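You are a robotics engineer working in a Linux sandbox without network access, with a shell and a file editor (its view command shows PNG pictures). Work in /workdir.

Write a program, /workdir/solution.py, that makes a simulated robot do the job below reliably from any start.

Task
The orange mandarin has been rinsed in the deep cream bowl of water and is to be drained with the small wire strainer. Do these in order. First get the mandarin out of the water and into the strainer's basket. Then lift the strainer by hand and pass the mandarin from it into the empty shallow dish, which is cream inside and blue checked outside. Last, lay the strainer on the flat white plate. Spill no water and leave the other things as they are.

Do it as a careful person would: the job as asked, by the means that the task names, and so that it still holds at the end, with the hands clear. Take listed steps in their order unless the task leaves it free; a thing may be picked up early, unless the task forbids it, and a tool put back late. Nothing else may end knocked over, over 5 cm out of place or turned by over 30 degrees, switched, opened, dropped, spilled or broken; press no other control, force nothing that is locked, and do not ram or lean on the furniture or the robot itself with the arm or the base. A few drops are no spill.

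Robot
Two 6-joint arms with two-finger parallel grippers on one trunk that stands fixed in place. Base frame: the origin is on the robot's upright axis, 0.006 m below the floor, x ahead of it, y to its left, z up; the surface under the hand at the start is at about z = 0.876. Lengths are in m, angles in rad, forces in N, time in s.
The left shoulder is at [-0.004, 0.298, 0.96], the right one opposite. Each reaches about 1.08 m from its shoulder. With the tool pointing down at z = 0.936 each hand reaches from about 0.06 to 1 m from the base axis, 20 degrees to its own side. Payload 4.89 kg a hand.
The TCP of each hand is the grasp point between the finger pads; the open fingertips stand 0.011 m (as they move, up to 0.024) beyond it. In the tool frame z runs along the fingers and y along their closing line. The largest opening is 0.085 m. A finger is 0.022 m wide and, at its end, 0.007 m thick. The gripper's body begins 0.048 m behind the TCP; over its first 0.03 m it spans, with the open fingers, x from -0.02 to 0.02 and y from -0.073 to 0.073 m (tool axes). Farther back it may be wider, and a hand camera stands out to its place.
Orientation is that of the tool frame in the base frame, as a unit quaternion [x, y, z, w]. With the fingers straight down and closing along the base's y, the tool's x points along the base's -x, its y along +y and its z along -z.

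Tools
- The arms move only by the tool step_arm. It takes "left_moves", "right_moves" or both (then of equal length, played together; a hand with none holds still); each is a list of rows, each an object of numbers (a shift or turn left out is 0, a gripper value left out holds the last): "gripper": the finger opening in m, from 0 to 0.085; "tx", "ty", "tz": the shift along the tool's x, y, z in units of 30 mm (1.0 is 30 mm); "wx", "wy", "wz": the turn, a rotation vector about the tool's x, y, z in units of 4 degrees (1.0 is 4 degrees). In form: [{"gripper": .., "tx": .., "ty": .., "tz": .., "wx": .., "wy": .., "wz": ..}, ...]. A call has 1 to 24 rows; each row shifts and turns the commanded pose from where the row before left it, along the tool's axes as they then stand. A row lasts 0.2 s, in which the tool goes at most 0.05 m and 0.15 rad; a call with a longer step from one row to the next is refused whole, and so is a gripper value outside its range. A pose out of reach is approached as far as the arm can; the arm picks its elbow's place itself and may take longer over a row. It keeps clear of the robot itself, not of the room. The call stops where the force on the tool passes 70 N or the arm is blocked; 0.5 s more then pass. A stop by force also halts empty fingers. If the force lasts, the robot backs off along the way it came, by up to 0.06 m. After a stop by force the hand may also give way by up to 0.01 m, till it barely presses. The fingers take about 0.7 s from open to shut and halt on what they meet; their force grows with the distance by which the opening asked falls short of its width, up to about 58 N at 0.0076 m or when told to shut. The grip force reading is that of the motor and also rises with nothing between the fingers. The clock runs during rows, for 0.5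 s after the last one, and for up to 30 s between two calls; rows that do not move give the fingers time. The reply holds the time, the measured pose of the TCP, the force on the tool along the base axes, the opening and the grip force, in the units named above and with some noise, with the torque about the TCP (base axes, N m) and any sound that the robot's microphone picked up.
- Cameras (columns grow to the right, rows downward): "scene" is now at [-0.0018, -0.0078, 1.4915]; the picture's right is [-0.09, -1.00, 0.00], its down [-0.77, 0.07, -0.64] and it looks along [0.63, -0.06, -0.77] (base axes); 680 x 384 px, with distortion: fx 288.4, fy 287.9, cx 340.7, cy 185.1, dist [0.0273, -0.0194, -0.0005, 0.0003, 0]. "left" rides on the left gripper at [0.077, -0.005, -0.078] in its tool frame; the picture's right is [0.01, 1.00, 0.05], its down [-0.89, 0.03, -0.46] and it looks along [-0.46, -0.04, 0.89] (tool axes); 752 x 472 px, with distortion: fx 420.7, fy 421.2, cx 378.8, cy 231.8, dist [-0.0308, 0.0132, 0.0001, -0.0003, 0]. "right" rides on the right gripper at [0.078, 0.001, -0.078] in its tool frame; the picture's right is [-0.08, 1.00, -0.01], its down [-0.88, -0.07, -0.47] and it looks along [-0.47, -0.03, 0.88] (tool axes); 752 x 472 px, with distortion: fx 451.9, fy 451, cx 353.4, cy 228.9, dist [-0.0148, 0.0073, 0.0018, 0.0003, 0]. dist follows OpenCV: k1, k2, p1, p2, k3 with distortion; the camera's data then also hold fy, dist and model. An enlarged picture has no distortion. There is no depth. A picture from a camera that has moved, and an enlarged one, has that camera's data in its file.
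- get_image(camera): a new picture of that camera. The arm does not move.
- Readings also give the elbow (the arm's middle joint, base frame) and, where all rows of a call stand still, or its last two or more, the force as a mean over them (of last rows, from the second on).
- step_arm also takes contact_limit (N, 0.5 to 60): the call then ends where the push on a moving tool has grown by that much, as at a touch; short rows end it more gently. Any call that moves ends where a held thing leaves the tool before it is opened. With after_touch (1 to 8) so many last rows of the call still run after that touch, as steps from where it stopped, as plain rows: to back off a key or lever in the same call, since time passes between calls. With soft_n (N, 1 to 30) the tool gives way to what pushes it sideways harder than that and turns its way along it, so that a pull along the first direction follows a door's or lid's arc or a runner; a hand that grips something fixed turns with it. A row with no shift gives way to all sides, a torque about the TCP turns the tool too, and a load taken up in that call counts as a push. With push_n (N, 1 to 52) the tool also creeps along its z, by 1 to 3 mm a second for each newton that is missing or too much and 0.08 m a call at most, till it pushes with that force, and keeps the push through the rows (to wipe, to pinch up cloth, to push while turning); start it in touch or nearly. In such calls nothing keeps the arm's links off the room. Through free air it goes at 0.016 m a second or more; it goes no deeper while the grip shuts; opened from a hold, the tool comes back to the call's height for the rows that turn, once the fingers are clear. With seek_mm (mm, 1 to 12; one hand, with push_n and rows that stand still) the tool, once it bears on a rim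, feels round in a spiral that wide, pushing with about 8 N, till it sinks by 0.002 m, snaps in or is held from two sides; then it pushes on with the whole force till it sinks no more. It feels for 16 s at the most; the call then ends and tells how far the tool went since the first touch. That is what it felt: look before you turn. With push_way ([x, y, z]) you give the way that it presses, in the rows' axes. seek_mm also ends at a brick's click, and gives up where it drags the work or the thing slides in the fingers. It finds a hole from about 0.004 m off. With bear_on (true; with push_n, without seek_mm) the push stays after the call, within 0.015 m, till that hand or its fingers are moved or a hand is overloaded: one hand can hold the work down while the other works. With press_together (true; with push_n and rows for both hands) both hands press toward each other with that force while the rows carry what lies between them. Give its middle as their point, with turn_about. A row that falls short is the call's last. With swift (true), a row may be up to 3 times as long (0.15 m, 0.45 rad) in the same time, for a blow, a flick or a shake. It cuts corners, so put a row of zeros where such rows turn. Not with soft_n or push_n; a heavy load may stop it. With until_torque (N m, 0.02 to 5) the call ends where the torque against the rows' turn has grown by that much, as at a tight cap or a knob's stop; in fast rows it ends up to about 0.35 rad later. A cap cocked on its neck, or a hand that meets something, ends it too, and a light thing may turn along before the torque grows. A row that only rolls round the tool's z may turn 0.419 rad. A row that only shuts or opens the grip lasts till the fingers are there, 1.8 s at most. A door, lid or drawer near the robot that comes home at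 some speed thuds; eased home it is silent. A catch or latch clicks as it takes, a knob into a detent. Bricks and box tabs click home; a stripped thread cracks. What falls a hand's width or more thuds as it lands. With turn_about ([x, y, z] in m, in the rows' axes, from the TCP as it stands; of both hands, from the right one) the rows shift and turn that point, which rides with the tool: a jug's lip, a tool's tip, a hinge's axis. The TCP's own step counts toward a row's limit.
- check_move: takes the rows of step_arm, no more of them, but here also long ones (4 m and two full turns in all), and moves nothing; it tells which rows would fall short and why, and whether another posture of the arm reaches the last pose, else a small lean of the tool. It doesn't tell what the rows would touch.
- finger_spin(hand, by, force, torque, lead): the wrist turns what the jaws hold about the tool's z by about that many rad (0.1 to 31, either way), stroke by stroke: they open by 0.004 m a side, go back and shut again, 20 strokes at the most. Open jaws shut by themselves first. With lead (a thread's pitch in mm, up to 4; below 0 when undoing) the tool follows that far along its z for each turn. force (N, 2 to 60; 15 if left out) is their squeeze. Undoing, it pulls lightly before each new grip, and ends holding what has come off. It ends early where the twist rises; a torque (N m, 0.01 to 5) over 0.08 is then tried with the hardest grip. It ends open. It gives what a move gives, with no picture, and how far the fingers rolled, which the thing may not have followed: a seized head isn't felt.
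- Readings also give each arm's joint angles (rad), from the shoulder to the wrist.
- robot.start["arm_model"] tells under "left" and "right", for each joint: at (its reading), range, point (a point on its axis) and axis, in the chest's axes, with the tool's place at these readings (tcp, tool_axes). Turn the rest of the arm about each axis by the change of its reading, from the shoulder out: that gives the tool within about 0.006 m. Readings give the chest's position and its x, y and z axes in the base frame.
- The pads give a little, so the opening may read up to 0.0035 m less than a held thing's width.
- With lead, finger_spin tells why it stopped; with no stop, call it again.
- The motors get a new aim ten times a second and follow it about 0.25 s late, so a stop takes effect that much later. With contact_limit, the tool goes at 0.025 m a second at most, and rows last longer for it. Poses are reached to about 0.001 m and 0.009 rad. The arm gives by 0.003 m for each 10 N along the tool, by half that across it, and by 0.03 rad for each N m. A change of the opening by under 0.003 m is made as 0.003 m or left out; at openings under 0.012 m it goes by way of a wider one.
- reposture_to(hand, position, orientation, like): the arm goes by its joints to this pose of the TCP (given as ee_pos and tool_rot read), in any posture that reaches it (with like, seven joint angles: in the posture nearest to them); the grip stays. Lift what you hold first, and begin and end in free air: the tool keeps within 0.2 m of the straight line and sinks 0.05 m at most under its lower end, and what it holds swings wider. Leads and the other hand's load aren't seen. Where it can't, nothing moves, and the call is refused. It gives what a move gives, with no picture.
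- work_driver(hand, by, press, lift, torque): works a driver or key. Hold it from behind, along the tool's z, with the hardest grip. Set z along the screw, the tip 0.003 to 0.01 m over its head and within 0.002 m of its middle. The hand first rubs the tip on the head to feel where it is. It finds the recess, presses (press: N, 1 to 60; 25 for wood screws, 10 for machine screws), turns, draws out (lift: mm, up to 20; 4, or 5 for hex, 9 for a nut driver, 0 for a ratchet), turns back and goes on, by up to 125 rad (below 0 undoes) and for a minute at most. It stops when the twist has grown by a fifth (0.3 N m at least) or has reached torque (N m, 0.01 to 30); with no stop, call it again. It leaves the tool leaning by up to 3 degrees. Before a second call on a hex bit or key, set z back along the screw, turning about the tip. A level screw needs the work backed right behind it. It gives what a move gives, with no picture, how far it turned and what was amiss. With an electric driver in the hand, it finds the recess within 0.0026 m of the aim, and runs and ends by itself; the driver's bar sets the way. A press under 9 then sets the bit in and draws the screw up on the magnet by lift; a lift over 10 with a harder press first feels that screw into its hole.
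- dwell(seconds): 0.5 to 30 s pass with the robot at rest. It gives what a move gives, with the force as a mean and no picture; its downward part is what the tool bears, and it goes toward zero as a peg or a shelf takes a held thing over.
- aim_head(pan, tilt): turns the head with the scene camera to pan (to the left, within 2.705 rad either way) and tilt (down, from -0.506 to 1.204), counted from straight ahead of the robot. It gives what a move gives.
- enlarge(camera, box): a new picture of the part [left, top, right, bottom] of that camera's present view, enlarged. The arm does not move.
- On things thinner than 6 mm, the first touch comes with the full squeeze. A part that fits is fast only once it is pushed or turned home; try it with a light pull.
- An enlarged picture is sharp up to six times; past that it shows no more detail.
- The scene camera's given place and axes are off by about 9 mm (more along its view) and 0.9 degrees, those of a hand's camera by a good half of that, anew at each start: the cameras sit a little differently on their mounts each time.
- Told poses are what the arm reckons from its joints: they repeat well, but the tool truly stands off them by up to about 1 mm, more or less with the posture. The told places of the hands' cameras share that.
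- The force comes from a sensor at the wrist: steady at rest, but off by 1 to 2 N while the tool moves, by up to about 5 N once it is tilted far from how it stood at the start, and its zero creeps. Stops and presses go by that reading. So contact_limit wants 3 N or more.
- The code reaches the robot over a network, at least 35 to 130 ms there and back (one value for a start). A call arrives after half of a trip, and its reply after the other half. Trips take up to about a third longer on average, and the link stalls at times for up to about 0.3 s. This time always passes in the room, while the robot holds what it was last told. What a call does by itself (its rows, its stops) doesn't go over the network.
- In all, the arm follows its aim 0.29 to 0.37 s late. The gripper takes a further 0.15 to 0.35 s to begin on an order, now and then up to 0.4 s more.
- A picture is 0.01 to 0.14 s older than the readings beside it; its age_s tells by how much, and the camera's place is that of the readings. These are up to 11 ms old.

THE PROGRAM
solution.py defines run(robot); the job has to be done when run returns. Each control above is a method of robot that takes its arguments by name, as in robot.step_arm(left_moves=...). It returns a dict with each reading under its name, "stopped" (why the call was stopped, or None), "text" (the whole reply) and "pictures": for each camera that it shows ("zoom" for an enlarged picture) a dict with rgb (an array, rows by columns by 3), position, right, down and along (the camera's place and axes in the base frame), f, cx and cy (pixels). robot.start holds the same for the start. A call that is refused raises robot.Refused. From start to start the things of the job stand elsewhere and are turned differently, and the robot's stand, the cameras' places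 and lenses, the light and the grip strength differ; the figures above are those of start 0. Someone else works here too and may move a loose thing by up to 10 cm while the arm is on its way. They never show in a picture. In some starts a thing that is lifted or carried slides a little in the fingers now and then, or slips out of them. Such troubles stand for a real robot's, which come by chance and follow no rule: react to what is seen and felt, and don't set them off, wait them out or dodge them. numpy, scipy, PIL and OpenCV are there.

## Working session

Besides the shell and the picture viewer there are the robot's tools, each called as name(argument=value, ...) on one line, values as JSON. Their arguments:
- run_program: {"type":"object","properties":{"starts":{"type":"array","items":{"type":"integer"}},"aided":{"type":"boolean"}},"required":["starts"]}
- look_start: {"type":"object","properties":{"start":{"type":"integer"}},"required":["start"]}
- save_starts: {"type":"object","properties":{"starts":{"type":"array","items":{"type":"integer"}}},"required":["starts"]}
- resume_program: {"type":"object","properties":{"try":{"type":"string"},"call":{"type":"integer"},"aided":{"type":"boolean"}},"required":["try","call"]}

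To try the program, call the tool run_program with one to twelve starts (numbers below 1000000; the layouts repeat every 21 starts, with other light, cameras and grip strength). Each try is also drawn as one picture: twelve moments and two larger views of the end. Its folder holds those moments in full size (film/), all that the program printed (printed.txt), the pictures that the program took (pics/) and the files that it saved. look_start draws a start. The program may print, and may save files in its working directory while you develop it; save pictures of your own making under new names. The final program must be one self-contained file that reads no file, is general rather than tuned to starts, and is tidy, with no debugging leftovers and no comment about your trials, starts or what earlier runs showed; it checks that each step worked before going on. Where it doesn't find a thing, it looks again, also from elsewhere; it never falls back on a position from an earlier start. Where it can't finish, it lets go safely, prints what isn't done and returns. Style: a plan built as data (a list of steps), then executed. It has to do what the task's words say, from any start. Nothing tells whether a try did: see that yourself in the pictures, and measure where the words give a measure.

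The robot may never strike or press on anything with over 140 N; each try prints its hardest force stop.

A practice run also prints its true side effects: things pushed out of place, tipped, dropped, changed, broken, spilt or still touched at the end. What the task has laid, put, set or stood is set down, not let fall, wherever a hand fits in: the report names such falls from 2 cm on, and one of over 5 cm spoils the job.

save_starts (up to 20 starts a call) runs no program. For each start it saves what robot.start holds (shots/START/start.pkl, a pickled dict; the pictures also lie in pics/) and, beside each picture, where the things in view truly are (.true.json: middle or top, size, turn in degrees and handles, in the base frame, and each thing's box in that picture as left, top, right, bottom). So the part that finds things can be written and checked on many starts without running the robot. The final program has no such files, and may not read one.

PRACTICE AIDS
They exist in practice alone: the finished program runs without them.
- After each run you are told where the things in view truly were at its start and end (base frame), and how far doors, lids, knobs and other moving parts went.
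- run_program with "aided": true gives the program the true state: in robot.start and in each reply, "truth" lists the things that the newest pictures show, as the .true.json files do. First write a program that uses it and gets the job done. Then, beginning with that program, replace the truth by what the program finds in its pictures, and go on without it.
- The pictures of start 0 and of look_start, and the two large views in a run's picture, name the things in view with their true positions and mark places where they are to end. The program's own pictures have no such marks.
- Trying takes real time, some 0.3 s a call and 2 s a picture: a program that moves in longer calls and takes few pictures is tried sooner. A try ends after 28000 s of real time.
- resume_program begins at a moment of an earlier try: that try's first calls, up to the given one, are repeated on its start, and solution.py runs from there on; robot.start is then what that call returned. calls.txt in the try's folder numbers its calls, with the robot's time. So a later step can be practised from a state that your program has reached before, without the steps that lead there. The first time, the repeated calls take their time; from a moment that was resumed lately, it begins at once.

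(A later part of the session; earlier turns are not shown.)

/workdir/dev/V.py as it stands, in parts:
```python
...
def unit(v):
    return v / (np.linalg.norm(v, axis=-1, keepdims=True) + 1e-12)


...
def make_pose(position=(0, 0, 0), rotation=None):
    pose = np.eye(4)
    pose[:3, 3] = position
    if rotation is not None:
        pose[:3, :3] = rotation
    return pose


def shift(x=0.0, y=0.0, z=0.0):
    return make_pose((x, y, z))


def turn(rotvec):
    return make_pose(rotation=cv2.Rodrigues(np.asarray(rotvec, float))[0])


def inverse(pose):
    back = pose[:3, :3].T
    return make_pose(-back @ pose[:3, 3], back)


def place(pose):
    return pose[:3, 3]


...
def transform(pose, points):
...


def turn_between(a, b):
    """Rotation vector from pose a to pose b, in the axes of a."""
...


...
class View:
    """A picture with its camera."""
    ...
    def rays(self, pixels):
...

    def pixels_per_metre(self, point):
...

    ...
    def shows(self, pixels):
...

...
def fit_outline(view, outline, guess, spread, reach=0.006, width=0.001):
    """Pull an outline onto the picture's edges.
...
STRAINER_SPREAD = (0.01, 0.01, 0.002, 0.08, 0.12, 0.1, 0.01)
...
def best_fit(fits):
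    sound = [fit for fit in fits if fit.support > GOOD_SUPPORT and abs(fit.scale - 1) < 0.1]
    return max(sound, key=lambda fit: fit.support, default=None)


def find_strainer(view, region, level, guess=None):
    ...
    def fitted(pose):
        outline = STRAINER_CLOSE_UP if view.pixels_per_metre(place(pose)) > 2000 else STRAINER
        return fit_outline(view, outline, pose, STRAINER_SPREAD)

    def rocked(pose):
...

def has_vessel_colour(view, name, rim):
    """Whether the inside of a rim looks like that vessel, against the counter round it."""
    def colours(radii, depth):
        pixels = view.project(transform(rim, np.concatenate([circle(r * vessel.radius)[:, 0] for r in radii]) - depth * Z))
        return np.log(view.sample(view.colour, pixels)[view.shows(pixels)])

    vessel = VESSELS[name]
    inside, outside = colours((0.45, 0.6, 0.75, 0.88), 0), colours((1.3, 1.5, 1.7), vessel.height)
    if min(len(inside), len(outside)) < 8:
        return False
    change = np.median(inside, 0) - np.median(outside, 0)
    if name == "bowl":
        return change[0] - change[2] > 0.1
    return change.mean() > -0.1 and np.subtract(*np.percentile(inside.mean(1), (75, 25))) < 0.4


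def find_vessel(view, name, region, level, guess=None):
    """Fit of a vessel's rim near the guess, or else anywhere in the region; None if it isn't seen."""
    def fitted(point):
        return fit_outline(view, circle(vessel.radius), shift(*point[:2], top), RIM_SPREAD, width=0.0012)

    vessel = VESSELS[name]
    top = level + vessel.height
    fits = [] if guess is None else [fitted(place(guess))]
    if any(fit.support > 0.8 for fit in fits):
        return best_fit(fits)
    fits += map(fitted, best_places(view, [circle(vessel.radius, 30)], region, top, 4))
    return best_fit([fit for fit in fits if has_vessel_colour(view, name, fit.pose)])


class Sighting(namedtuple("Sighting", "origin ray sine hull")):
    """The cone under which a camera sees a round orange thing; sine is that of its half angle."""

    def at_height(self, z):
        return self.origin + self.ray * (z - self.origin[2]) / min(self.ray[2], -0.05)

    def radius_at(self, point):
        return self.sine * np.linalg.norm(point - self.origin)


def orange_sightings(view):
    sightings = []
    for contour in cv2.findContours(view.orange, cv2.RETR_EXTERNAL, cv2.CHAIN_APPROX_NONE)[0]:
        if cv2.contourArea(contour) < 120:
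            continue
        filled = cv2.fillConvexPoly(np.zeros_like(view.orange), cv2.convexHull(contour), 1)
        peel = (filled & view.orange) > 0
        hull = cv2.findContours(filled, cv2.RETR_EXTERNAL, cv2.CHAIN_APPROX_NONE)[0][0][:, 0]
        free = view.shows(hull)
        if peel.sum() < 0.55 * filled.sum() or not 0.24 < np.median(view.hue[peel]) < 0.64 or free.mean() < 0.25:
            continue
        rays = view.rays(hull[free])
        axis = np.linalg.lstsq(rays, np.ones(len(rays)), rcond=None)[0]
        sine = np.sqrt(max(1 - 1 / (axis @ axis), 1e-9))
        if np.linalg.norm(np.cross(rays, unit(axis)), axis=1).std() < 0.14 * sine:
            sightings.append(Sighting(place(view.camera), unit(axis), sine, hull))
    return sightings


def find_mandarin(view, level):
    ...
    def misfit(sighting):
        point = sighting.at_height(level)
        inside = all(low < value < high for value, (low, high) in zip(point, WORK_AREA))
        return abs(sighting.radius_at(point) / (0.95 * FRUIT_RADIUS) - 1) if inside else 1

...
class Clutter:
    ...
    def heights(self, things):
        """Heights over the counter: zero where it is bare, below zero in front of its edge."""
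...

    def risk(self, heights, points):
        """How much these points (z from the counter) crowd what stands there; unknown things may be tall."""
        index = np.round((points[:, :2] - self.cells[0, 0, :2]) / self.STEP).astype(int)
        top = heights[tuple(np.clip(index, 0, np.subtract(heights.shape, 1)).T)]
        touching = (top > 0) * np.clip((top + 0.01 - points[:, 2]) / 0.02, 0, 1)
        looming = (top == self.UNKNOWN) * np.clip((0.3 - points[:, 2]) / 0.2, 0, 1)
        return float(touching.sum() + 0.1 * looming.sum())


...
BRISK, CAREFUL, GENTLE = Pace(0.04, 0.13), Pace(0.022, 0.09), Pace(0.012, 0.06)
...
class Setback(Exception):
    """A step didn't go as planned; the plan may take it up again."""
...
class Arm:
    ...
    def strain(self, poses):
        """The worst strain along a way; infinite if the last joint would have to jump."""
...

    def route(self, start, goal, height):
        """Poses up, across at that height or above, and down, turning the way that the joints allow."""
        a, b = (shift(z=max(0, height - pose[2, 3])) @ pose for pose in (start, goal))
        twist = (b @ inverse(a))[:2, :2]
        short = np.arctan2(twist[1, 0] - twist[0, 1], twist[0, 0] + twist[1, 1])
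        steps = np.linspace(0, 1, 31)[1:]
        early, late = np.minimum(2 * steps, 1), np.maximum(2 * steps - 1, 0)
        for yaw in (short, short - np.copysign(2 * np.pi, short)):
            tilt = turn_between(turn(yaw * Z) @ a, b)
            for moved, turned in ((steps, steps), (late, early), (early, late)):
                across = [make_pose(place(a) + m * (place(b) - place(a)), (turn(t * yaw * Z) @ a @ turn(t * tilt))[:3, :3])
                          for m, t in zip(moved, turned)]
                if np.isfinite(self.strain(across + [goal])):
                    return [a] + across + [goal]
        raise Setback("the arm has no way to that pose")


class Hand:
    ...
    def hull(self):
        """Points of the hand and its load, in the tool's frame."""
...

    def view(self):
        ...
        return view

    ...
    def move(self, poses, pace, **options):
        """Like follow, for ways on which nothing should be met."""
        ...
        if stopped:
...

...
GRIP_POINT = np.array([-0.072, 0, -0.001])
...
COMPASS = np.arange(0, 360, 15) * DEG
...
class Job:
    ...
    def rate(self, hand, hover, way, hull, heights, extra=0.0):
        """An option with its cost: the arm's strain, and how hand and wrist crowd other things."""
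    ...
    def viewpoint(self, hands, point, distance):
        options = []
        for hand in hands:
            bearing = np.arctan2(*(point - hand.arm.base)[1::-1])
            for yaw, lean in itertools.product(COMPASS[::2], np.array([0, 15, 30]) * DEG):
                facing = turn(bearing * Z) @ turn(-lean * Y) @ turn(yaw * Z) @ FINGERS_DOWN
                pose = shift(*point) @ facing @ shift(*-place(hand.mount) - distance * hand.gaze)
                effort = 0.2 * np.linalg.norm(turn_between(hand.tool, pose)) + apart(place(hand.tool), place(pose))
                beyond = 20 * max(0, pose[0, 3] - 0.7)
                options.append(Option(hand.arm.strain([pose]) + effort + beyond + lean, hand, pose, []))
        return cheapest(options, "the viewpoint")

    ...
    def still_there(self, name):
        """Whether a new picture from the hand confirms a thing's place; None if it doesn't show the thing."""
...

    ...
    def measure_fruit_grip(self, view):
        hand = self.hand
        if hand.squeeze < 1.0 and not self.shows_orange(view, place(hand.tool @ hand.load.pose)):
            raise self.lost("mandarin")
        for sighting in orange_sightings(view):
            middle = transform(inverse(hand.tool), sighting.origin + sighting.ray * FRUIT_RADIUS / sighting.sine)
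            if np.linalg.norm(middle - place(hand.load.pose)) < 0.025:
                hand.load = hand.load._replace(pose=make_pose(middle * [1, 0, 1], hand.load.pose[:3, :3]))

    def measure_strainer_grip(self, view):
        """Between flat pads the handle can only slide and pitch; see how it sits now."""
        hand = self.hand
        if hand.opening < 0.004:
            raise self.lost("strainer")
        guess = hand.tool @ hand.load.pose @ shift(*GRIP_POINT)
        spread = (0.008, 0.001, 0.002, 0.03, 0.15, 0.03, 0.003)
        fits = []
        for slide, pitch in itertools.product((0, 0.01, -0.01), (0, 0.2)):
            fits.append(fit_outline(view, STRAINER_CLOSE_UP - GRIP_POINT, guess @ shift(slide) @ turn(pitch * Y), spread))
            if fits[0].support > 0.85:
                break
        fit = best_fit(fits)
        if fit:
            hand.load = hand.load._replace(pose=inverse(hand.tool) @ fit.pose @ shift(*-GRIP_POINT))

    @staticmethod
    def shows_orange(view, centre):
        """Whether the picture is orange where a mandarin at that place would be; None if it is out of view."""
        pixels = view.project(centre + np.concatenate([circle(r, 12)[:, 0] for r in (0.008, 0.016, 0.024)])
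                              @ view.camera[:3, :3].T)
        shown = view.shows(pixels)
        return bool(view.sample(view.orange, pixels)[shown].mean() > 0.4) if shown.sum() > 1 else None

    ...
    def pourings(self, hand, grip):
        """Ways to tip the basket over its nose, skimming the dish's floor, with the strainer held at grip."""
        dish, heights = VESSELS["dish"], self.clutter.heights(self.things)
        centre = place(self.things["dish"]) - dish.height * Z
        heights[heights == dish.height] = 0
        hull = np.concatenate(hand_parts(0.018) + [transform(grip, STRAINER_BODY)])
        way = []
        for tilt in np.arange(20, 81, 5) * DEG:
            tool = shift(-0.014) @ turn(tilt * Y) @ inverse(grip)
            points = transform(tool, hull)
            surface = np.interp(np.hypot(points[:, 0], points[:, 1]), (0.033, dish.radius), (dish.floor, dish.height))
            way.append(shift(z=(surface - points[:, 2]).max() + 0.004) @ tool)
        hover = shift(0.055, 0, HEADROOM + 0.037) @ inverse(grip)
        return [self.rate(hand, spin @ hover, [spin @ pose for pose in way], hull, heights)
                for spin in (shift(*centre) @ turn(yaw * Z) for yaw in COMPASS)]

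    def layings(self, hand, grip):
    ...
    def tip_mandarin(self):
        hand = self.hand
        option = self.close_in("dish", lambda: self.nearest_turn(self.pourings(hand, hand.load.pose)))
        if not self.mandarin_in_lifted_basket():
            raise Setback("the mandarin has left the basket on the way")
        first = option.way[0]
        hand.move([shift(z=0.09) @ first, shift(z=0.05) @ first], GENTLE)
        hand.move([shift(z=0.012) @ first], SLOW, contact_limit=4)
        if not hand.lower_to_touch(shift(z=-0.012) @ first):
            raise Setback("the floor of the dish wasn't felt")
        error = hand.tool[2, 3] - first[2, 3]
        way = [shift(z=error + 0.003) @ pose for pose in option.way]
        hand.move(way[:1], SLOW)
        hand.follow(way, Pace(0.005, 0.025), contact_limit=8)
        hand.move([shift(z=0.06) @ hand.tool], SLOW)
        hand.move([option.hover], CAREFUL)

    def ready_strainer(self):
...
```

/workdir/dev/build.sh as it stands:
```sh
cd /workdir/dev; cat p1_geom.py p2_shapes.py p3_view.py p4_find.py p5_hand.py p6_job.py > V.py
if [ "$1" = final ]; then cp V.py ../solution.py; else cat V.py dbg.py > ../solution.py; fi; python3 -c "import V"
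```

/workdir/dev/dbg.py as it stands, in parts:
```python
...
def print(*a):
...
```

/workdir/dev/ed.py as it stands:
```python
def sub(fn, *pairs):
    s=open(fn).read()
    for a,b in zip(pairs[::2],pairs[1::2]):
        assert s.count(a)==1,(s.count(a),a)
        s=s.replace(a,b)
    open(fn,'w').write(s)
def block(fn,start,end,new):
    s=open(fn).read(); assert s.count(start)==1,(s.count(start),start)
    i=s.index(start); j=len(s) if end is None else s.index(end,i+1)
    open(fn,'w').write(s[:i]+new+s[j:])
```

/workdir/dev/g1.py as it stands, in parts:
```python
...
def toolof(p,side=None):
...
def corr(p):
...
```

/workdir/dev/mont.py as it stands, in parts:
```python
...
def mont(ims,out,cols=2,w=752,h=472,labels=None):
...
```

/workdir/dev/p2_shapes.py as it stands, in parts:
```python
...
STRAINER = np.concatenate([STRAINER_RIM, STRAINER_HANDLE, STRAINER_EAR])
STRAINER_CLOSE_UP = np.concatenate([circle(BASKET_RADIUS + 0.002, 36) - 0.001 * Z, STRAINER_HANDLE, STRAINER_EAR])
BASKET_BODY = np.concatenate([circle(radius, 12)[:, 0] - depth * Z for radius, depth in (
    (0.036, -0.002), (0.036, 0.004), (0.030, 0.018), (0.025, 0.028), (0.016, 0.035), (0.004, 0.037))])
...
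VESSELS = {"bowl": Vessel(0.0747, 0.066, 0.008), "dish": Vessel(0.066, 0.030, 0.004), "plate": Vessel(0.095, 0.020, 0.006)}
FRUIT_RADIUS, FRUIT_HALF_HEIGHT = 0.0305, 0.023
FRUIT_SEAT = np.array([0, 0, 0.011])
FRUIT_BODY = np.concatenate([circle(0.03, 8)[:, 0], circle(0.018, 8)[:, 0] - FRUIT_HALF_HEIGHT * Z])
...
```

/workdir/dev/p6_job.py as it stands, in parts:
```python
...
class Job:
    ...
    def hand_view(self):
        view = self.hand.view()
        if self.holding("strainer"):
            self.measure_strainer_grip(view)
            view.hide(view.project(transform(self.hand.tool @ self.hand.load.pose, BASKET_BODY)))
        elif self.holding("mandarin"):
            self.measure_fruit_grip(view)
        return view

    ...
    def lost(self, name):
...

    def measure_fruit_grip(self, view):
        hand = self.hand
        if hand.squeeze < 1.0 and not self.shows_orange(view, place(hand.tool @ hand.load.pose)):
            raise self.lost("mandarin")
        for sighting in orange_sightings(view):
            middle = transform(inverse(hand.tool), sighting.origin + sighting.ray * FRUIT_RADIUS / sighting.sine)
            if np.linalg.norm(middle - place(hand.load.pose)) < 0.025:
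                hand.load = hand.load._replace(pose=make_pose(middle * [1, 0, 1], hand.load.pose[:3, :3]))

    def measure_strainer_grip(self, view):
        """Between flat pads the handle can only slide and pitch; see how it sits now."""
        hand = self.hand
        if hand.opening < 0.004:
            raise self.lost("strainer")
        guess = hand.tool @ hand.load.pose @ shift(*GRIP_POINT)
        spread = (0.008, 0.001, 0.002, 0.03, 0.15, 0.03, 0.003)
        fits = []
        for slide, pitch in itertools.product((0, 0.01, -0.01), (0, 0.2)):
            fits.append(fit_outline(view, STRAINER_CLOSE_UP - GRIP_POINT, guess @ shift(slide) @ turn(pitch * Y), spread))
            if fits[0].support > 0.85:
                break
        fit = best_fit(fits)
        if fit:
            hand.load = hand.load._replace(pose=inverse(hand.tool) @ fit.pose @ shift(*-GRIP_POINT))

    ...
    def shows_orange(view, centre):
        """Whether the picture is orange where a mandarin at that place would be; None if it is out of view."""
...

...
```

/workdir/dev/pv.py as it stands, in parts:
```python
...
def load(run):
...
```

```bash
cd /workdir/dev; cat > /tmp/e.py <<'E'
import sys; sys.path.insert(0,'/workdir/dev')
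from ed import *
block('p2_shapes.py','STRAINER_CLOSE_UP','BASKET_BODY =','')
sub('p2_shapes.py','FRUIT_RADIUS, FRUIT_HALF_HEIGHT = 0.0305, 0.023','FRUIT_RADIUS, FRUIT_HALF_HEIGHT = 0.0305, 0.023\nFRUIT_FLATNESS = 0.2')
sub('p4_find.py','''        outline = STRAINER_CLOSE_UP if view.pixels_per_metre(place(pose)) > 2000 else STRAINER
        return fit_outline(view, outline, pose, STRAINER_SPREAD)
''','''        return fit_outline(view, STRAINER, pose, STRAINER_SPREAD)
''','abs(fit.scale - 1) < 0.1]','abs(fit.scale - 1) < 0.07]',
'''def has_vessel_colour(view, name, rim):
    """Whether the inside of a rim looks like that vessel, against the counter round it."""''',
'''def is_pale_inside(view, vessel, rim):
    """Whether the inside of a rim is evenly pale, against the counter round it."""''',
'''    vessel = VESSELS[name]
    inside, outside''','''    inside, outside''',
'''[view.shows(pixels)])

''','''[view.shows(pixels)]).mean(1)

''',
'''    change = np.median(inside, 0) - np.median(outside, 0)
    if name == "bowl":
        return change[0] - change[2] > 0.1
    return change.mean() > -0.1 and np.subtract(*np.percentile(inside.mean(1), (75, 25))) < 0.4
''','''    return np.median(inside) > np.median(outside) - 0.1 and np.subtract(*np.percentile(inside, (75, 25))) < 0.4
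''','if has_vessel_colour(view, name, fit.pose)]','if name == "bowl" or is_pale_inside(view, vessel, fit.pose)]',
'''    """The cone under which a camera sees a round orange thing; sine is that of its half angle."""''',
'''    """The ray from a camera to the middle of a round orange thing, and its radius divided by its distance."""''',
'"origin ray sine hull"','"origin ray size hull"','self.sine *','self.size *',
'''def orange_sightings(view):
    sightings = []
''','''def orange_sightings(view, stalk=Z):
    """Orange patches with the outline of a ball that is flattened along the stalk."""
    rounding = np.eye(3) + FRUIT_FLATNESS * np.outer(stalk, stalk)
    sightings = []
''','rays = view.rays(hull[free])','rays = unit(view.rays(hull[free]) @ rounding)',
'''            sightings.append(Sighting(place(view.camera), unit(axis), sine, hull))
''','''            ray = np.linalg.solve(rounding, unit(axis))
            sightings.append(Sighting(place(view.camera), unit(ray), sine / np.linalg.norm(ray), hull))
''','/ (0.95 * FRUIT_RADIUS) - 1','/ FRUIT_RADIUS - 1')
block('p5_hand.py','        steps = np.linspace(0, 1, 31)','        raise Setback("the arm has no way','''        at_ease = self.base + 0.55 * unit(((place(a) + place(b)) / 2 - self.base) * [1, 1, 0])
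        at_ease[2] = max(a[2, 3], b[2, 3])
        steps = np.linspace(0, 1, 31)
        for yaw in (short, short - np.copysign(2 * np.pi, short)):
            tilt = turn_between(turn(yaw * Z) @ a, b)
            for begin, end in ((place(a), place(b)), (place(a), at_ease), (at_ease, place(b)), (at_ease, at_ease)):
                turning = [make_pose(begin + t * (end - begin), (turn(t * yaw * Z) @ a @ turn(t * tilt))[:3, :3])
                           for t in steps]
                if np.isfinite(self.strain(turning[1:] + [b, goal])):
                    return [a, *turning, b, goal]
''')
f='p6_job.py'
sub(f,'STRAINER_CLOSE_UP - GRIP_POINT','STRAINER - GRIP_POINT','FRUIT_RADIUS / sighting.sine','FRUIT_RADIUS / sighting.size',
'''        for sighting in orange_sightings(view):
            middle''','''        for sighting in orange_sightings(view, (hand.tool @ hand.load.pose)[:3, 2]):
            middle''',
'''        if fit:
            hand.load = hand.load._replace(pose=inverse(hand.tool) @ fit.pose @ shift(*-GRIP_POINT))
''','''        if fit:
            grip = inverse(hand.tool) @ fit.pose @ shift(*-GRIP_POINT)
            if np.linalg.norm(place(grip) - place(hand.load.pose)) > 0.003:
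                hand.load = hand.load._replace(pose=grip)
''',
'for r in (0.008, 0.016, 0.024)])','for r in (0.018, 0.023)])','mean() > 0.4) if','mean() > 0.5) if',
'''        return [self.rate(hand, spin @ hover, [spin @ pose for pose in way], hull, heights)
                for spin in (shift(*centre) @ turn(yaw * Z) for yaw in COMPASS)]
''','''        options = []
        for spin in (shift(*centre) @ turn(yaw * Z) for yaw in COMPASS):
            hemmed_in = np.mean(self.clutter.lookup(heights, transform(spin, np.outer((0.09, 0.12, 0.16), X))) != 0)
            options.append(self.rate(hand, spin @ hover, [spin @ pose for pose in way], hull, heights, 0.6 * hemmed_in))
        return options
''',
'''        hand.move([shift(z=0.09) @ first, shift(z=0.05) @ first], GENTLE)
''','''        hand.move([shift(z=0.09) @ first, shift(z=0.05) @ first], GENTLE)
        if self.still_there("dish") is False:
            raise Setback("the dish isn't under the basket")
''',
'''        hand.move([option.hover], CAREFUL)
''','''        beside = min((option.hover @ shift(y=y) for y in (-0.12, 0.12)), key=lambda pose: hand.arm.strain([pose]))
        hand.move([option.hover, beside], CAREFUL)
''')
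sub('p4_find.py','''        index = np.round((points[:, :2] - self.cells[0, 0, :2]) / self.STEP).astype(int)
        top = heights[tuple(np.clip(index, 0, np.subtract(heights.shape, 1)).T)]
''','''        top = self.lookup(heights, points)
''','''    def risk(self''','''    def lookup(self, heights, points):
        index = np.round((points[:, :2] - self.cells[0, 0, :2]) / self.STEP).astype(int)
        return heights[tuple(np.clip(index, 0, np.subtract(heights.shape, 1)).T)]

    def risk(self''')
E
python3 /tmp/e.py && bash build.sh; cat > g6.py <<'E'
from g1 import *
import V
np.set_printoptions(precision=1,suppress=True,linewidth=200)
D=[]
for run in ['009_start0','009_start1','009_start11','009_start2']:
    P=load(run); C={'left':corr(P[2]),'right':corr(P[3])}
    for i,p in enumerate(P):
        if p['cam']!='scene' and .05<p['read'][p['cam']+'_grip_width']<.065: D.append((run,View(p,C[p['cam']]),toolof(p),p['T']['mandarin']['centre']))
for fl in (0,.1,.2,.3):
    V.FRUIT_FLATNESS=fl; E=[]
    for run,v,T,c in D:
        for s in orange_sightings(v,T[:3,2]):
            E.append([*(s.origin+s.ray*FRUIT_RADIUS/s.size-c)@T[:3,:3]*1e3,s.radius_at(np.array(c))*1e3])
    print(fl,len(E),len(D),np.mean(E,0),np.std(E,0))
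    if fl==.2: print(np.array(E))
E
python3 g6.py
```

```text
0 12 12 [ 0.7 -0.6 -0.2 30.6] [1.2 1.  2.7 0.7]
0.1 12 12 [ 1.6 -0.6 -1.5 31. ] [1.3 1.  3.1 0.8]
0.2 12 12 [ 2.4 -0.6 -2.7 31.4] [1.5 1.1 3.7 0.9]
[[ 2.7  0.1 -2.3 31.4]
 [ 4.   0.5 -5.4 32.2]
 [ 3.8 -0.4 -5.4 32.2]
 [ 0.5  0.3  2.  30.2]
 [ 0.6 -0.1  0.9 30.4]
 [ 0.7  0.5  2.5 30.2]
 [ 4.4 -2.5 -7.6 32.7]
 [ 1.6 -0.6 -0.2 30.8]
 [ 1.1  0.1 -0.2 30.7]
 [ 3.7 -2.1 -7.7 32.5]
 [ 4.2 -2.3 -7.4 32.6]
 [ 1.4 -0.1 -1.7 31. ]]
0.3 12 12 [ 3.  -0.5 -3.7 31.7] [1.6 1.1 4.2 1.1]
```

```bash
cd /workdir/dev; cat >> g6.py <<'E'
ims=[]
for run,v,T,c in D:
    im=v.rgb.astype(np.uint8).copy()
    for s in orange_sightings(v,T[:3,2]): cv2.polylines(im,[s.hull],True,(0,255,0),1)
    ims.append(im[150:,150:600])
mont(ims,'/tmp/m.png',4,450,322)
E
python3 g6.py >/dev/null
```

```text
(no output)
```

View /tmp/m.png

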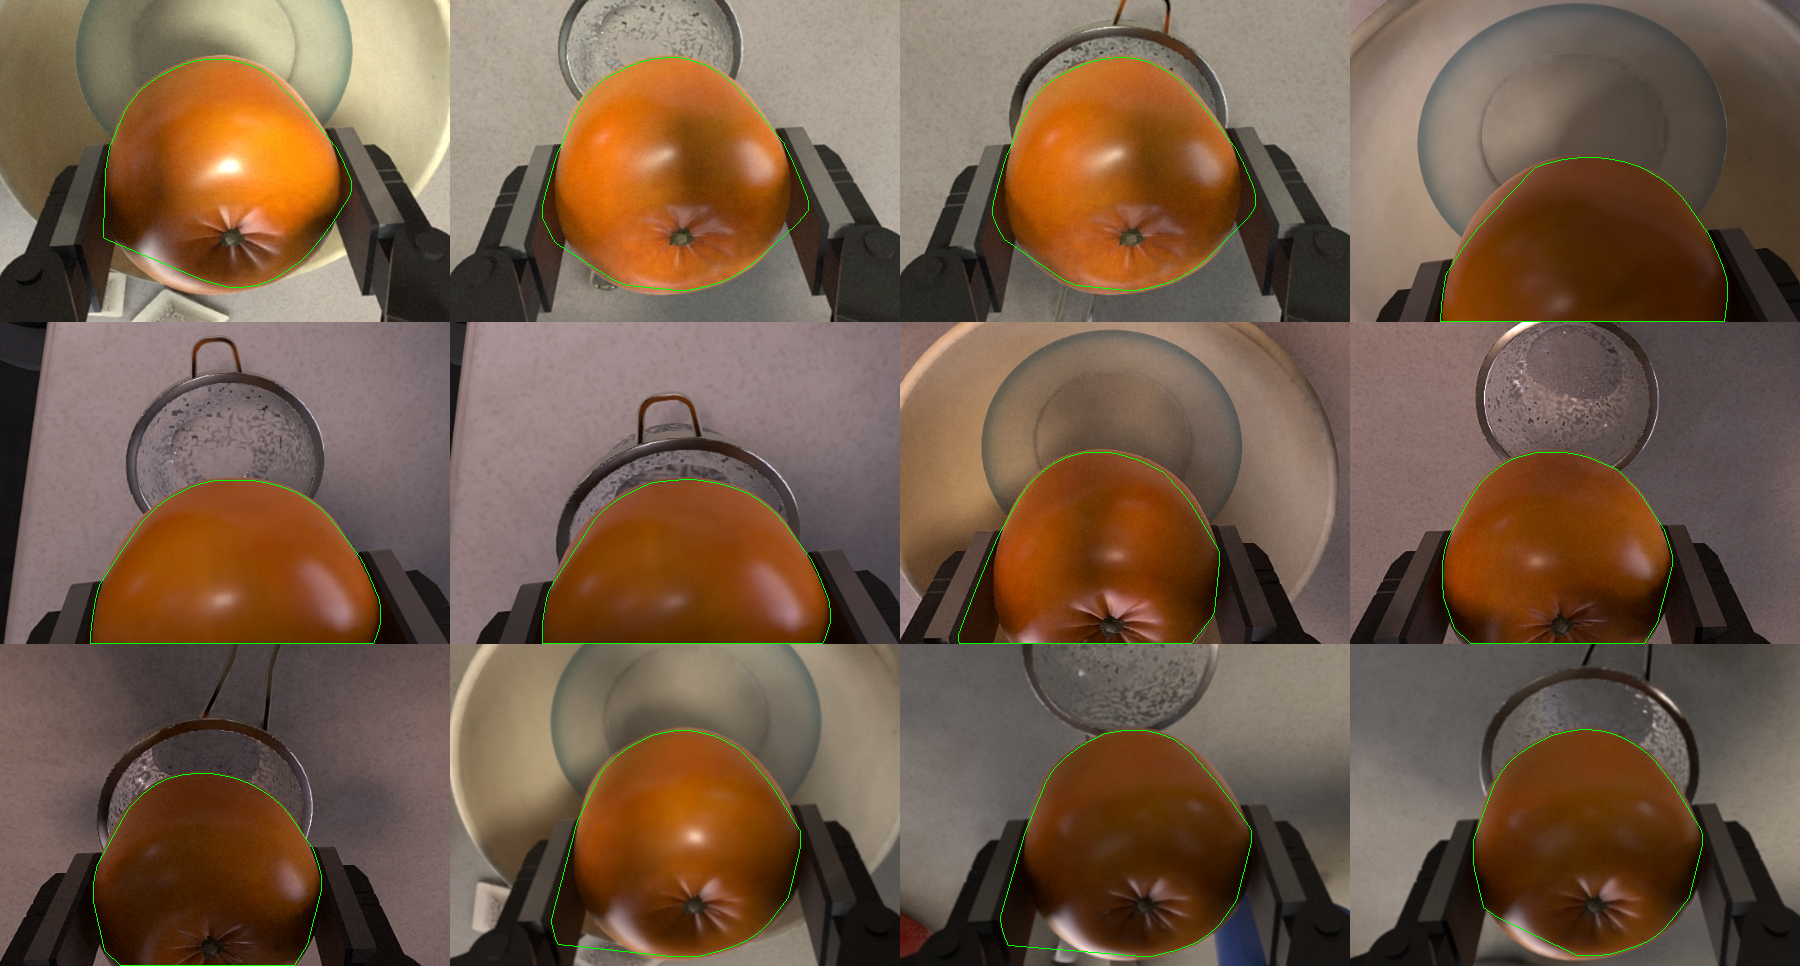

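```bash
cd /workdir/dev; cat > /tmp/e.py <<'E'
import sys; sys.path.insert(0,'/workdir/dev')
from ed import *
sub('p4_find.py',
'''    """The ray from a camera to the middle of a round orange thing, and its radius divided by its distance."""''',
'''    """The cone under which a camera sees a round orange thing; sine is that of its half angle."""''',
'"origin ray size hull"','"origin ray sine hull"','self.size *','self.sine *',
'''def orange_sightings(view, stalk=Z):
    """Orange patches with the outline of a ball that is flattened along the stalk."""
    rounding = np.eye(3) + FRUIT_FLATNESS * np.outer(stalk, stalk)
''','''def orange_sightings(view):
''','rays = unit(view.rays(hull[free]) @ rounding)','rays = view.rays(hull[free])',
'''            ray = np.linalg.solve(rounding, unit(axis))
            sightings.append(Sighting(place(view.camera), unit(ray), sine / np.linalg.norm(ray), hull))
''','''            sightings.append(Sighting(place(view.camera), unit(axis), sine, hull))
''','/ FRUIT_RADIUS - 1','/ (0.95 * FRUIT_RADIUS) - 1')
sub('p2_shapes.py','\nFRUIT_FLATNESS = 0.2','')
f='p6_job.py'
block(f,'    def measure_fruit_grip','    def measure_strainer_grip','''    def check_fruit_grip(self, view):
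        hand = self.hand
        if hand.squeeze < 1.5 and not self.shows_orange(view, place(hand.tool @ hand.load.pose)):
            raise self.lost("mandarin")

''')
sub(f,'self.measure_fruit_grip(view)','self.check_fruit_grip(view)')
s=open('dbg.py').read().replace('measure_fruit_grip','check_fruit_grip'); open('dbg.py','w').write(s)
E
python3 /tmp/e.py && bash build.sh
```

```text
(no output)
```

run_program(starts=[2,3,4,5,6,7,8,9,10], aided=true)

```text
start 2: the program ran to its end; ended at 170 s after 87 calls; force stops 0; side effects: none; picture: runs/010_start2/film.png
truly, at the start (base frame, m): mandarin middle [0.533, 0.228, 0.9], turned -91.0 degrees; tea strainer middle [0.57, -0.173, 0.892], turned 39.0 degrees; checked dish middle [0.442, 0.05, 0.884], turned 17.0 degrees; side plate middle [0.793, 0.434, 0.879], turned -40.0 degrees; cereal bowl middle [0.533, 0.228, 0.903], turned -91.0 degrees; milk pan middle [0.798, -0.315, 0.916], turned 38.0 degrees; enamel mug middle [0.671, 0.124, 0.909], turned 163.0 degrees; sponge middle [0.711, -0.445, 0.906]; enamel mug middle [0.788, -0.002, 0.909], turned -148.0 degrees; tea bag middle [0.697, 0.218, 0.872]; linen drawer middle [0.568, -0.222, 0.739], slid to 0.0 (shut 0.0, open 0.36)
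truly, at the end (base frame, m): mandarin middle [0.428, 0.085, 0.896], turned 72.0 degrees; tea strainer middle [0.791, 0.441, 0.903], turned -77.0 degrees; checked dish middle [0.439, 0.063, 0.884], turned 17.0 degrees; side plate middle [0.793, 0.434, 0.879], turned -40.0 degrees; cereal bowl middle [0.533, 0.228, 0.903], turned -91.0 degrees; draining board middle [0.654, -0.657, 0.874], turned -89.0 degrees
truly, parts that move: linen drawer slides from 0 (shut) to 360 (open) mm: 0 at the start, 0 to 0 on the way, 0 at the end; utensil drawer slides from 0 (shut) to 360 (open) mm: 0 at the start, 0 to 0 on the way, 0 at the end; dial turns from 0 (shut) to 355 (open) degrees: 0 at the start, 0 to 0 on the way, 0 at the end; washing-up liquid pump slides from 0 (shut) to 13 (open) mm: -0 at the start, -0 to -0 on the way, -0 at the end; spray bottle trigger turns from 0 (shut) to 20 (open) degrees: -0 at the start, -0 to -0 on the way, -0 at the end
Done. | cpu 11 pics 29

start 3: the program ran to its end; ended at 217 s after 113 calls; force stops 0; side effects: none; picture: runs/010_start3/film.png
truly, at the start (base frame, m): mandarin middle [0.457, 0.22, 0.906], turned -83.0 degrees; tea strainer middle [0.532, -0.269, 0.899], turned -171.0 degrees; checked dish middle [0.5, -0.066, 0.89], turned 22.0 degrees; side plate middle [0.676, 0.406, 0.885], turned 159.0 degrees; cereal bowl middle [0.457, 0.22, 0.909], turned -83.0 degrees; sponge middle [0.61, -0.455, 0.891]; milk pan middle [0.796, -0.359, 0.924], turned 46.0 degrees; tea bag middle [0.642, 0.181, 0.878]; tea bag middle [0.646, 0.246, 0.878]; enamel mug middle [0.71, -0.06, 0.915], turned -169.0 degrees; enamel mug middle [0.664, 0.078, 0.915], turned 143.0 degrees; linen drawer middle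 [0.498, -0.254, 0.746], slid to 0.0 (shut 0.0, open 0.36)
truly, at the end (base frame, m): mandarin middle [0.482, -0.088, 0.903], turned -22.0 degrees; tea strainer middle [0.673, 0.413, 0.909], turned -59.0 degrees; checked dish middle [0.496, -0.069, 0.89], turned 22.0 degrees; side plate middle [0.676, 0.406, 0.885], turned 159.0 degrees; draining board middle [0.569, -0.692, 0.88], turned -90.0 degrees; cereal bowl middle [0.457, 0.22, 0.909], turned -83.0 degrees; sponge middle [0.61, -0.455, 0.891]
truly, parts that move: linen drawer slides from 0 (shut) to 360 (open) mm: 0 at the start, 0 to 0 on the way, 0 at the end; dial turns from 0 (shut) to 355 (open) degrees: 0 at the start, 0 to 0 on the way, 0 at the end; utensil drawer slides from 0 (shut) to 360 (open) mm: 0 at the start, 0 to 0 on the way, 0 at the end; bench light switch turns from 0 (shut) to 48 (open) degrees: 48 at the start, 48 to 48 on the way, 48 at the end; fridge switch turns from 0 (shut) to 48 (open) degrees: 48 at the start, 48 to 48 on the way, 48 at the end; water pump switch turns from 0 (shut) to 48 (open) degrees: 48 at the start, 48 to 48 on the way, 48 at the end; aisle light switch turns from 0 (shut) to 48 (open) degrees: -0 at the start, -0 to -0 on the way, -0 at the end; main switch turns from 0 (shut) to 48 (open) degrees: 48 at the start, 48 to 48 on the way, 48 at the end
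Done. | cpu 14 pics 38

start 4: the program ran to its end; ended at 230 s after 119 calls; force stops 0; side effects: mandarin broken; picture: runs/010_start4/film.png
truly, at the start (base frame, m): mandarin middle [0.493, 0.228, 0.9], turned -97.0 degrees; tea strainer middle [0.455, -0.2, 0.893], turned 156.0 degrees; checked dish middle [0.415, 0.047, 0.885], turned 176.0 degrees; side plate middle [0.781, 0.357, 0.879], turned 150.0 degrees; cereal bowl middle [0.493, 0.228, 0.903], turned -97.0 degrees; tea bag middle [0.644, 0.226, 0.872]; tea bag middle [0.645, 0.291, 0.872]; enamel mug middle [0.679, 0.134, 0.909], turned -174.0 degrees; sponge middle [0.647, -0.431, 0.886]; enamel mug middle [0.671, -0.027, 0.909], turned -131.0 degrees; milk pan middle [0.735, -0.305, 0.916], turned 133.0 degrees; linen drawer middle [0.526, -0.217, 0.74], slid to 0.0 (shut 0.0, open 0.36)
truly, at the end (base frame, m): mandarin middle [0.407, 0.017, 0.897], turned 9.0 degrees; tea strainer middle [0.781, 0.364, 0.903], turned -90.0 degrees; checked dish middle [0.41, 0.039, 0.885], turned 176.0 degrees; side plate middle [0.781, 0.356, 0.879], turned 149.0 degrees; cereal bowl middle [0.493, 0.228, 0.903], turned -97.0 degrees; draining board middle [0.621, -0.65, 0.874], turned -87.0 degrees; dial middle [0.623, 0.694, 0.917], turned to 0.0 degrees (shut 0.0, open 355.0)
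truly, parts that move: linen drawer slides from 0 (shut) to 360 (open) mm: 0 at the start, 0 to 0 on the way, 0 at the end; dial turns from 0 (shut) to 355 (open) degrees: 0 at the start, 0 to 0 on the way, 0 at the end; utensil drawer slides from 0 (shut) to 360 (open) mm: 0 at the start, 0 to 0 on the way, 0 at the end; washing-up liquid pump slides from 0 (shut) to 13 (open) mm: -0 at the start, -0 to -0 on the way, -0 at the end; spray bottle trigger turns from 0 (shut) to 20 (open) degrees: -0 at the start, -0 to -0 on the way, -0 at the end
Done. | cpu 13 pics 38

start 5: the program ran to its end; ended at 228 s after 119 calls; force stops 0; side effects: none; picture: runs/010_start5/film.png
truly, at the start (base frame, m): mandarin middle [0.457, 0.228, 0.906], turned -90.0 degrees; tea strainer middle [0.455, -0.231, 0.898], turned 153.0 degrees; checked dish middle [0.43, 0.038, 0.89], turned -72.0 degrees; side plate middle [0.786, 0.272, 0.885], turned -80.0 degrees; cereal bowl middle [0.457, 0.229, 0.909], turned -90.0 degrees; tea bag middle [0.644, 0.285, 0.878]; tea bag middle [0.647, 0.22, 0.878]; enamel mug middle [0.668, 0.147, 0.915], turned 153.0 degrees; enamel mug middle [0.651, -0.013, 0.915], turned -170.0 degrees; sugar bowl lid middle [0.865, 0.063, 0.946], turned -83.0 degrees; lid middle [0.961, 0.204, 0.99], turned -106.0 degrees; sponge middle [0.72, -0.442, 0.891]; sugar bowl middle [0.865, 0.063, 0.905], turned -83.0 degrees; salt shaker middle [0.717, 0.605, 0.921], turned -61.0 degrees; still water bottle middle [0.975, 0.332, 0.981], turned -115.0 degrees
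truly, at the end (base frame, m): mandarin middle [0.399, 0.021, 0.908], turned -4.0 degrees; tea strainer middle [0.783, 0.265, 0.909], turned 75.0 degrees; checked dish middle [0.428, 0.036, 0.89], turned -72.0 degrees; side plate middle [0.785, 0.273, 0.885], turned -79.0 degrees; cereal bowl middle [0.457, 0.229, 0.909], turned -90.0 degrees; dial middle [0.618, 0.664, 0.923], turned to 0.0 degrees (shut 0.0, open 355.0); kitchen timer middle [0.618, 0.664, 0.892], turned -102.0 degrees; draining board middle [0.669, -0.657, 0.88], turned -84.0 degrees
truly, parts that move: dial turns from 0 (shut) to 355 (open) degrees: 0 at the start, 0 to 0 on the way, 0 at the end; utensil drawer slides from 0 (shut) to 360 (open) mm: 0 at the start, 0 to 0 on the way, 0 at the end; left igniter button slides from 0 (shut) to 3 (open) mm: -0 at the start, -0 to -0 on the way, -0 at the end; left hob knob turns from 0 (shut) to 150 (open) degrees: 0 at the start, 0 to 0 on the way, 0 at the end; bench light switch turns from 0 (shut) to 48 (open) degrees: 48 at the start, 48 to 48 on the way, 48 at the end; fridge switch turns from 0 (shut) to 48 (open) degrees: 48 at the start, 48 to 48 on the way, 48 at the end; linen drawer slides from 0 (shut) to 360 (open) mm: 0 at the start, 0 to 0 on the way, 0 at the end; washing-up liquid pump slides from 0 (shut) to 13 (open) mm: -0 at the start, -0 to -0 on the way, -0 at the end
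Done. | cpu 15 pics 40

start 6: the program ran to its end; ended at 215 s after 110 calls; force stops 0; side effects: none; picture: runs/010_start6/film.png
truly, at the start (base frame, m): mandarin middle [0.489, 0.149, 0.892], turned -94.0 degrees; tea strainer middle [0.431, -0.289, 0.885], turned 174.0 degrees; checked dish middle [0.396, -0.112, 0.877], turned -91.0 degrees; side plate middle [0.818, 0.19, 0.871], turned -69.0 degrees; cereal bowl middle [0.489, 0.149, 0.895], turned -94.0 degrees; milk pan middle [0.691, -0.408, 0.91], turned 90.0 degrees; enamel mug middle [0.637, -0.017, 0.901], turned 172.0 degrees; sponge middle [0.597, -0.511, 0.88]; tea bag middle [0.641, 0.122, 0.864]; kettle lid middle [0.825, -0.268, 0.974], turned 131.0 degrees; tea bag middle [0.651, 0.186, 0.864]; enamel mug middle [0.681, -0.127, 0.901], turned -172.0 degrees; stove kettle middle [0.834, -0.278, 0.953], turned 131.0 degrees; main switch middle [0.854, -0.416, 0.931], turned to 48.0 degrees (shut 0.0, open 48.0); water pump switch middle [0.849, -0.461, 0.931], turned to 48.0 degrees (shut 0.0, open 48.0); fridge switch middle [0.844, -0.506, 0.931], turned to 48.0 degrees (shut 0.0, open 48.0)
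truly, at the end (base frame, m): mandarin middle [0.386, -0.139, 0.889], turned -13.0 degrees; tea strainer middle [0.814, 0.196, 0.895], turned -60.0 degrees; checked dish middle [0.389, -0.124, 0.877], turned -91.0 degrees; side plate middle [0.818, 0.19, 0.871], turned -69.0 degrees; draining board middle [0.487, -0.741, 0.867], turned -96.0 degrees; sponge middle [0.597, -0.511, 0.88]
truly, parts that move: main switch turns from 0 (shut) to 48 (open) degrees: 48 at the start, 48 to 48 on the way, 48 at the end; water pump switch turns from 0 (shut) to 48 (open) degrees: 48 at the start, 48 to 48 on the way, 48 at the end; fridge switch turns from 0 (shut) to 48 (open) degrees: 48 at the start, 48 to 48 on the way, 48 at the end; bench light switch turns from 0 (shut) to 48 (open) degrees: 48 at the start, 48 to 48 on the way, 48 at the end; utensil drawer slides from 0 (shut) to 360 (open) mm: 0 at the start, 0 to 0 on the way, 0 at the end; dial turns from 0 (shut) to 355 (open) degrees: 0 at the start, 0 to 0 on the way, 0 at the end; linen drawer slides from 0 (shut) to 360 (open) mm: 0 at the start, 0 to 0 on the way, 0 at the end; washing-up liquid pump slides from 0 (shut) to 13 (open) mm: -0 at the start, -0 to -0 on the way, -0 at the end
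Done. | cpu 13 pics 35

start 7: the program ran to its end; ended at 269 s after 148 calls; force stops 0; side effects: mandarin broken; picture: runs/010_start7/film.png
truly, at the start (base frame, m): mandarin middle [0.434, 0.284, 0.905], turned -96.0 degrees; tea strainer middle [0.547, -0.17, 0.898], turned 116.0 degrees; checked dish middle [0.386, 0.007, 0.89], turned -87.0 degrees; side plate middle [0.69, 0.476, 0.884], turned 162.0 degrees; tea bag middle [0.619, 0.319, 0.878]; tea bag middle [0.62, 0.254, 0.878]; cereal bowl middle [0.434, 0.284, 0.908], turned -96.0 degrees; enamel mug middle [0.61, 0.164, 0.914], turned 155.0 degrees; lid middle [0.972, 0.344, 1.084], turned -80.0 degrees; salt shaker middle [0.733, 0.641, 0.918], turned -117.0 degrees; sugar bowl lid middle [0.858, 0.175, 0.95], turned -83.0 degrees; still water bottle middle [0.972, 0.344, 0.981], turned -80.0 degrees; sugar bowl middle [0.858, 0.175, 0.907], turned -83.0 degrees; lid middle [0.966, 0.238, 0.973], turned -79.0 degrees; enamel mug middle [0.729, 0.018, 0.914], turned -178.0 degrees; dial middle [0.65, 0.731, 0.922], turned to 0.0 degrees (shut 0.0, open 355.0)
truly, at the end (base frame, m): mandarin middle [0.388, -0.033, 0.902], turned -107.0 degrees; tea strainer middle [0.69, 0.484, 0.908], turned -91.0 degrees; checked dish middle [0.388, -0.009, 0.89], turned -85.0 degrees; side plate middle [0.69, 0.475, 0.884], turned 162.0 degrees; cereal bowl middle [0.434, 0.284, 0.908], turned -96.0 degrees; draining board middle [0.611, -0.623, 0.88], turned -86.0 degrees; tea bag middle [0.619, 0.319, 0.878]; left igniter button middle [0.501, -0.886, 0.871], slid to -0.0 (shut 0.0, open 0.003)
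truly, parts that move: dial turns from 0 (shut) to 355 (open) degrees: 0 at the start, 0 to 0 on the way, 0 at the end; left igniter button slides from 0 (shut) to 3 (open) mm: -0 at the start, -0 to -0 on the way, -0 at the end; utensil drawer slides from 0 (shut) to 360 (open) mm: 0 at the start, 0 to 0 on the way, 0 at the end; linen drawer slides from 0 (shut) to 360 (open) mm: 0 at the start, 0 to 0 on the way, 0 at the end; fridge switch turns from 0 (shut) to 48 (open) degrees: 48 at the start, 48 to 48 on the way, 48 at the end; main switch turns from 0 (shut) to 48 (open) degrees: 48 at the start, 48 to 48 on the way, 48 at the end; water pump switch turns from 0 (shut) to 48 (open) degrees: 48 at the start, 48 to 48 on the way, 48 at the end; washing-up liquid pump slides from 0 (shut) to 13 (open) mm: -0 at the start, -0 to -0 on the way, -0 at the end
Done. | cpu 25 pics 60

start 8: the program ran to its end; ended at 244 s after 119 calls; force stops 0; side effects: none; picture: runs/010_start8/film.png
truly, at the start (base frame, m): mandarin middle [0.472, 0.24, 0.904], turned -95.0 degrees; tea strainer middle [0.546, -0.201, 0.897], turned 76.0 degrees; checked dish middle [0.462, 0.035, 0.888], turned 101.0 degrees; side plate middle [0.762, 0.51, 0.883], turned 62.0 degrees; tea bag middle [0.627, 0.299, 0.876]; cereal bowl middle [0.472, 0.24, 0.907], turned -95.0 degrees; tea bag middle [0.629, 0.234, 0.876]; enamel mug middle [0.681, -0.038, 0.913], turned -145.0 degrees; sugar bowl lid middle [0.806, 0.145, 0.944], turned -98.0 degrees; enamel mug middle [0.667, 0.073, 0.913], turned -145.0 degrees; kettle lid middle [0.864, -0.092, 0.986], turned 143.0 degrees; sugar bowl middle [0.806, 0.145, 0.903], turned -98.0 degrees; lid middle [0.971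, 0.327, 1.083], turned -127.0 degrees; milk pan middle [0.769, -0.294, 0.921], turned 104.0 degrees; salt shaker middle [0.726, 0.651, 0.92], turned -81.0 degrees; stove kettle middle [0.875, -0.1, 0.965], turned 143.0 degrees
truly, at the end (base frame, m): mandarin middle [0.442, 0.011, 0.901], turned 173.0 degrees; tea strainer middle [0.757, 0.516, 0.907], turned -45.0 degrees; checked dish middle [0.458, 0.032, 0.888], turned 101.0 degrees; side plate middle [0.762, 0.51, 0.883], turned 62.0 degrees; cereal bowl middle [0.472, 0.24, 0.907], turned -95.0 degrees; draining board middle [0.637, -0.642, 0.878], turned -85.0 degrees; dial middle [0.63, 0.699, 0.921], turned to 0.0 degrees (shut 0.0, open 355.0); tea bag middle [0.627, 0.299, 0.876]
truly, parts that move: linen drawer slides from 0 (shut) to 360 (open) mm: 0 at the start, 0 to 0 on the way, 0 at the end; dial turns from 0 (shut) to 355 (open) degrees: 0 at the start, 0 to 0 on the way, 0 at the end; utensil drawer slides from 0 (shut) to 360 (open) mm: 0 at the start, 0 to 0 on the way, 0 at the end; spray bottle trigger turns from 0 (shut) to 20 (open) degrees: -0 at the start, -0 to -0 on the way, -0 at the end; washing-up liquid pump slides from 0 (shut) to 13 (open) mm: -0 at the start, -0 to -0 on the way, -0 at the end
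Done. | cpu 16 pics 40

start 9: the program ran to its end; ended at 261 s after 134 calls; force stops 0; side effects: none; picture: runs/010_start9/film.png
truly, at the start (base frame, m): mandarin middle [0.503, 0.207, 0.895], turned -90.0 degrees; tea strainer middle [0.52, -0.113, 0.887], turned 138.0 degrees; checked dish middle [0.428, 0.059, 0.879], turned -82.0 degrees; side plate middle [0.81, 0.47, 0.873], turned 75.0 degrees; cereal bowl middle [0.503, 0.207, 0.897], turned -90.0 degrees; tea bag middle [0.66, 0.283, 0.867]; tea bag middle [0.662, 0.218, 0.867]; enamel mug middle [0.703, 0.138, 0.903], turned -174.0 degrees; enamel mug middle [0.686, -0.038, 0.903], turned -110.0 degrees; sugar bowl lid middle [0.85, 0.082, 0.94], turned -77.0 degrees; sugar bowl middle [0.85, 0.082, 0.896], turned -77.0 degrees; lid middle [0.968, 0.18, 0.972], turned -89.0 degrees; lid middle [1.01, 0.33, 1.073], turned -86.0 degrees; kettle lid middle [0.913, -0.128, 0.976], turned 75.0 degrees; linen drawer middle [0.559, -0.228, 0.734], slid to 0.0 (shut 0.0, open 0.36); stove kettle middle [0.909, -0.141, 0.955], turned 75.0 degrees
truly, at the end (base frame, m): mandarin middle [0.445, 0.031, 0.891], turned 69.0 degrees; tea strainer middle [0.806, 0.477, 0.897], turned -60.0 degrees; checked dish middle [0.436, 0.05, 0.879], turned -80.0 degrees; side plate middle [0.81, 0.47, 0.873], turned 76.0 degrees; cereal bowl middle [0.503, 0.207, 0.897], turned -90.0 degrees
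truly, parts that move: linen drawer slides from 0 (shut) to 360 (open) mm: 0 at the start, 0 to 0 on the way, 0 at the end; utensil drawer slides from 0 (shut) to 360 (open) mm: 0 at the start, 0 to 0 on the way, 0 at the end; dial turns from 0 (shut) to 355 (open) degrees: 0 at the start, 0 to 0 on the way, 0 at the end; washing-up liquid pump slides from 0 (shut) to 13 (open) mm: -0 at the start, -0 to -0 on the way, -0 at the end; spray bottle trigger turns from 0 (shut) to 20 (open) degrees: -0 at the start, -0 to -0 on the way, -0 at the end
Done. | cpu 23 pics 51

start 10: the program ran to its end; ended at 227 s after 113 calls; force stops 0; side effects: none; picture: runs/010_start10/film.png
truly, at the start (base frame, m): mandarin middle [0.508, 0.229, 0.91], turned -98.0 degrees; tea strainer middle [0.579, -0.146, 0.902], turned 75.0 degrees; checked dish middle [0.439, 0.044, 0.894], turned 40.0 degrees; side plate middle [0.845, 0.327, 0.888], turned 79.0 degrees; cereal bowl middle [0.508, 0.229, 0.912], turned -98.0 degrees; tea bag middle [0.683, 0.238, 0.882]; tea bag middle [0.684, 0.303, 0.882]; enamel mug middle [0.764, 0.156, 0.918], turned -158.0 degrees; milk pan middle [0.806, -0.284, 0.925], turned 68.0 degrees; sponge middle [0.72, -0.425, 0.896]
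truly, at the end (base frame, m): mandarin middle [0.434, 0.007, 0.906], turned -133.0 degrees; tea strainer middle [0.841, 0.331, 0.912], turned -61.0 degrees; checked dish middle [0.437, 0.032, 0.894], turned 40.0 degrees; side plate middle [0.845, 0.326, 0.888], turned 79.0 degrees; cereal bowl middle [0.508, 0.229, 0.912], turned -98.0 degrees; draining board middle [0.66, -0.638, 0.884], turned -87.0 degrees
truly, parts that move: utensil drawer slides from 0 (shut) to 360 (open) mm: 0 at the start, 0 to 0 on the way, 0 at the end; dial turns from 0 (shut) to 355 (open) degrees: 0 at the start, 0 to 0 on the way, 0 at the end; linen drawer slides from 0 (shut) to 360 (open) mm: 0 at the start, 0 to 0 on the way, 0 at the end; main switch turns from 0 (shut) to 48 (open) degrees: 48 at the start, 48 to 48 on the way, 48 at the end; washing-up liquid pump slides from 0 (shut) to 13 (open) mm: -0 at the start, -0 to -0 on the way, -0 at the end
Done. | cpu 13 pics 36
```

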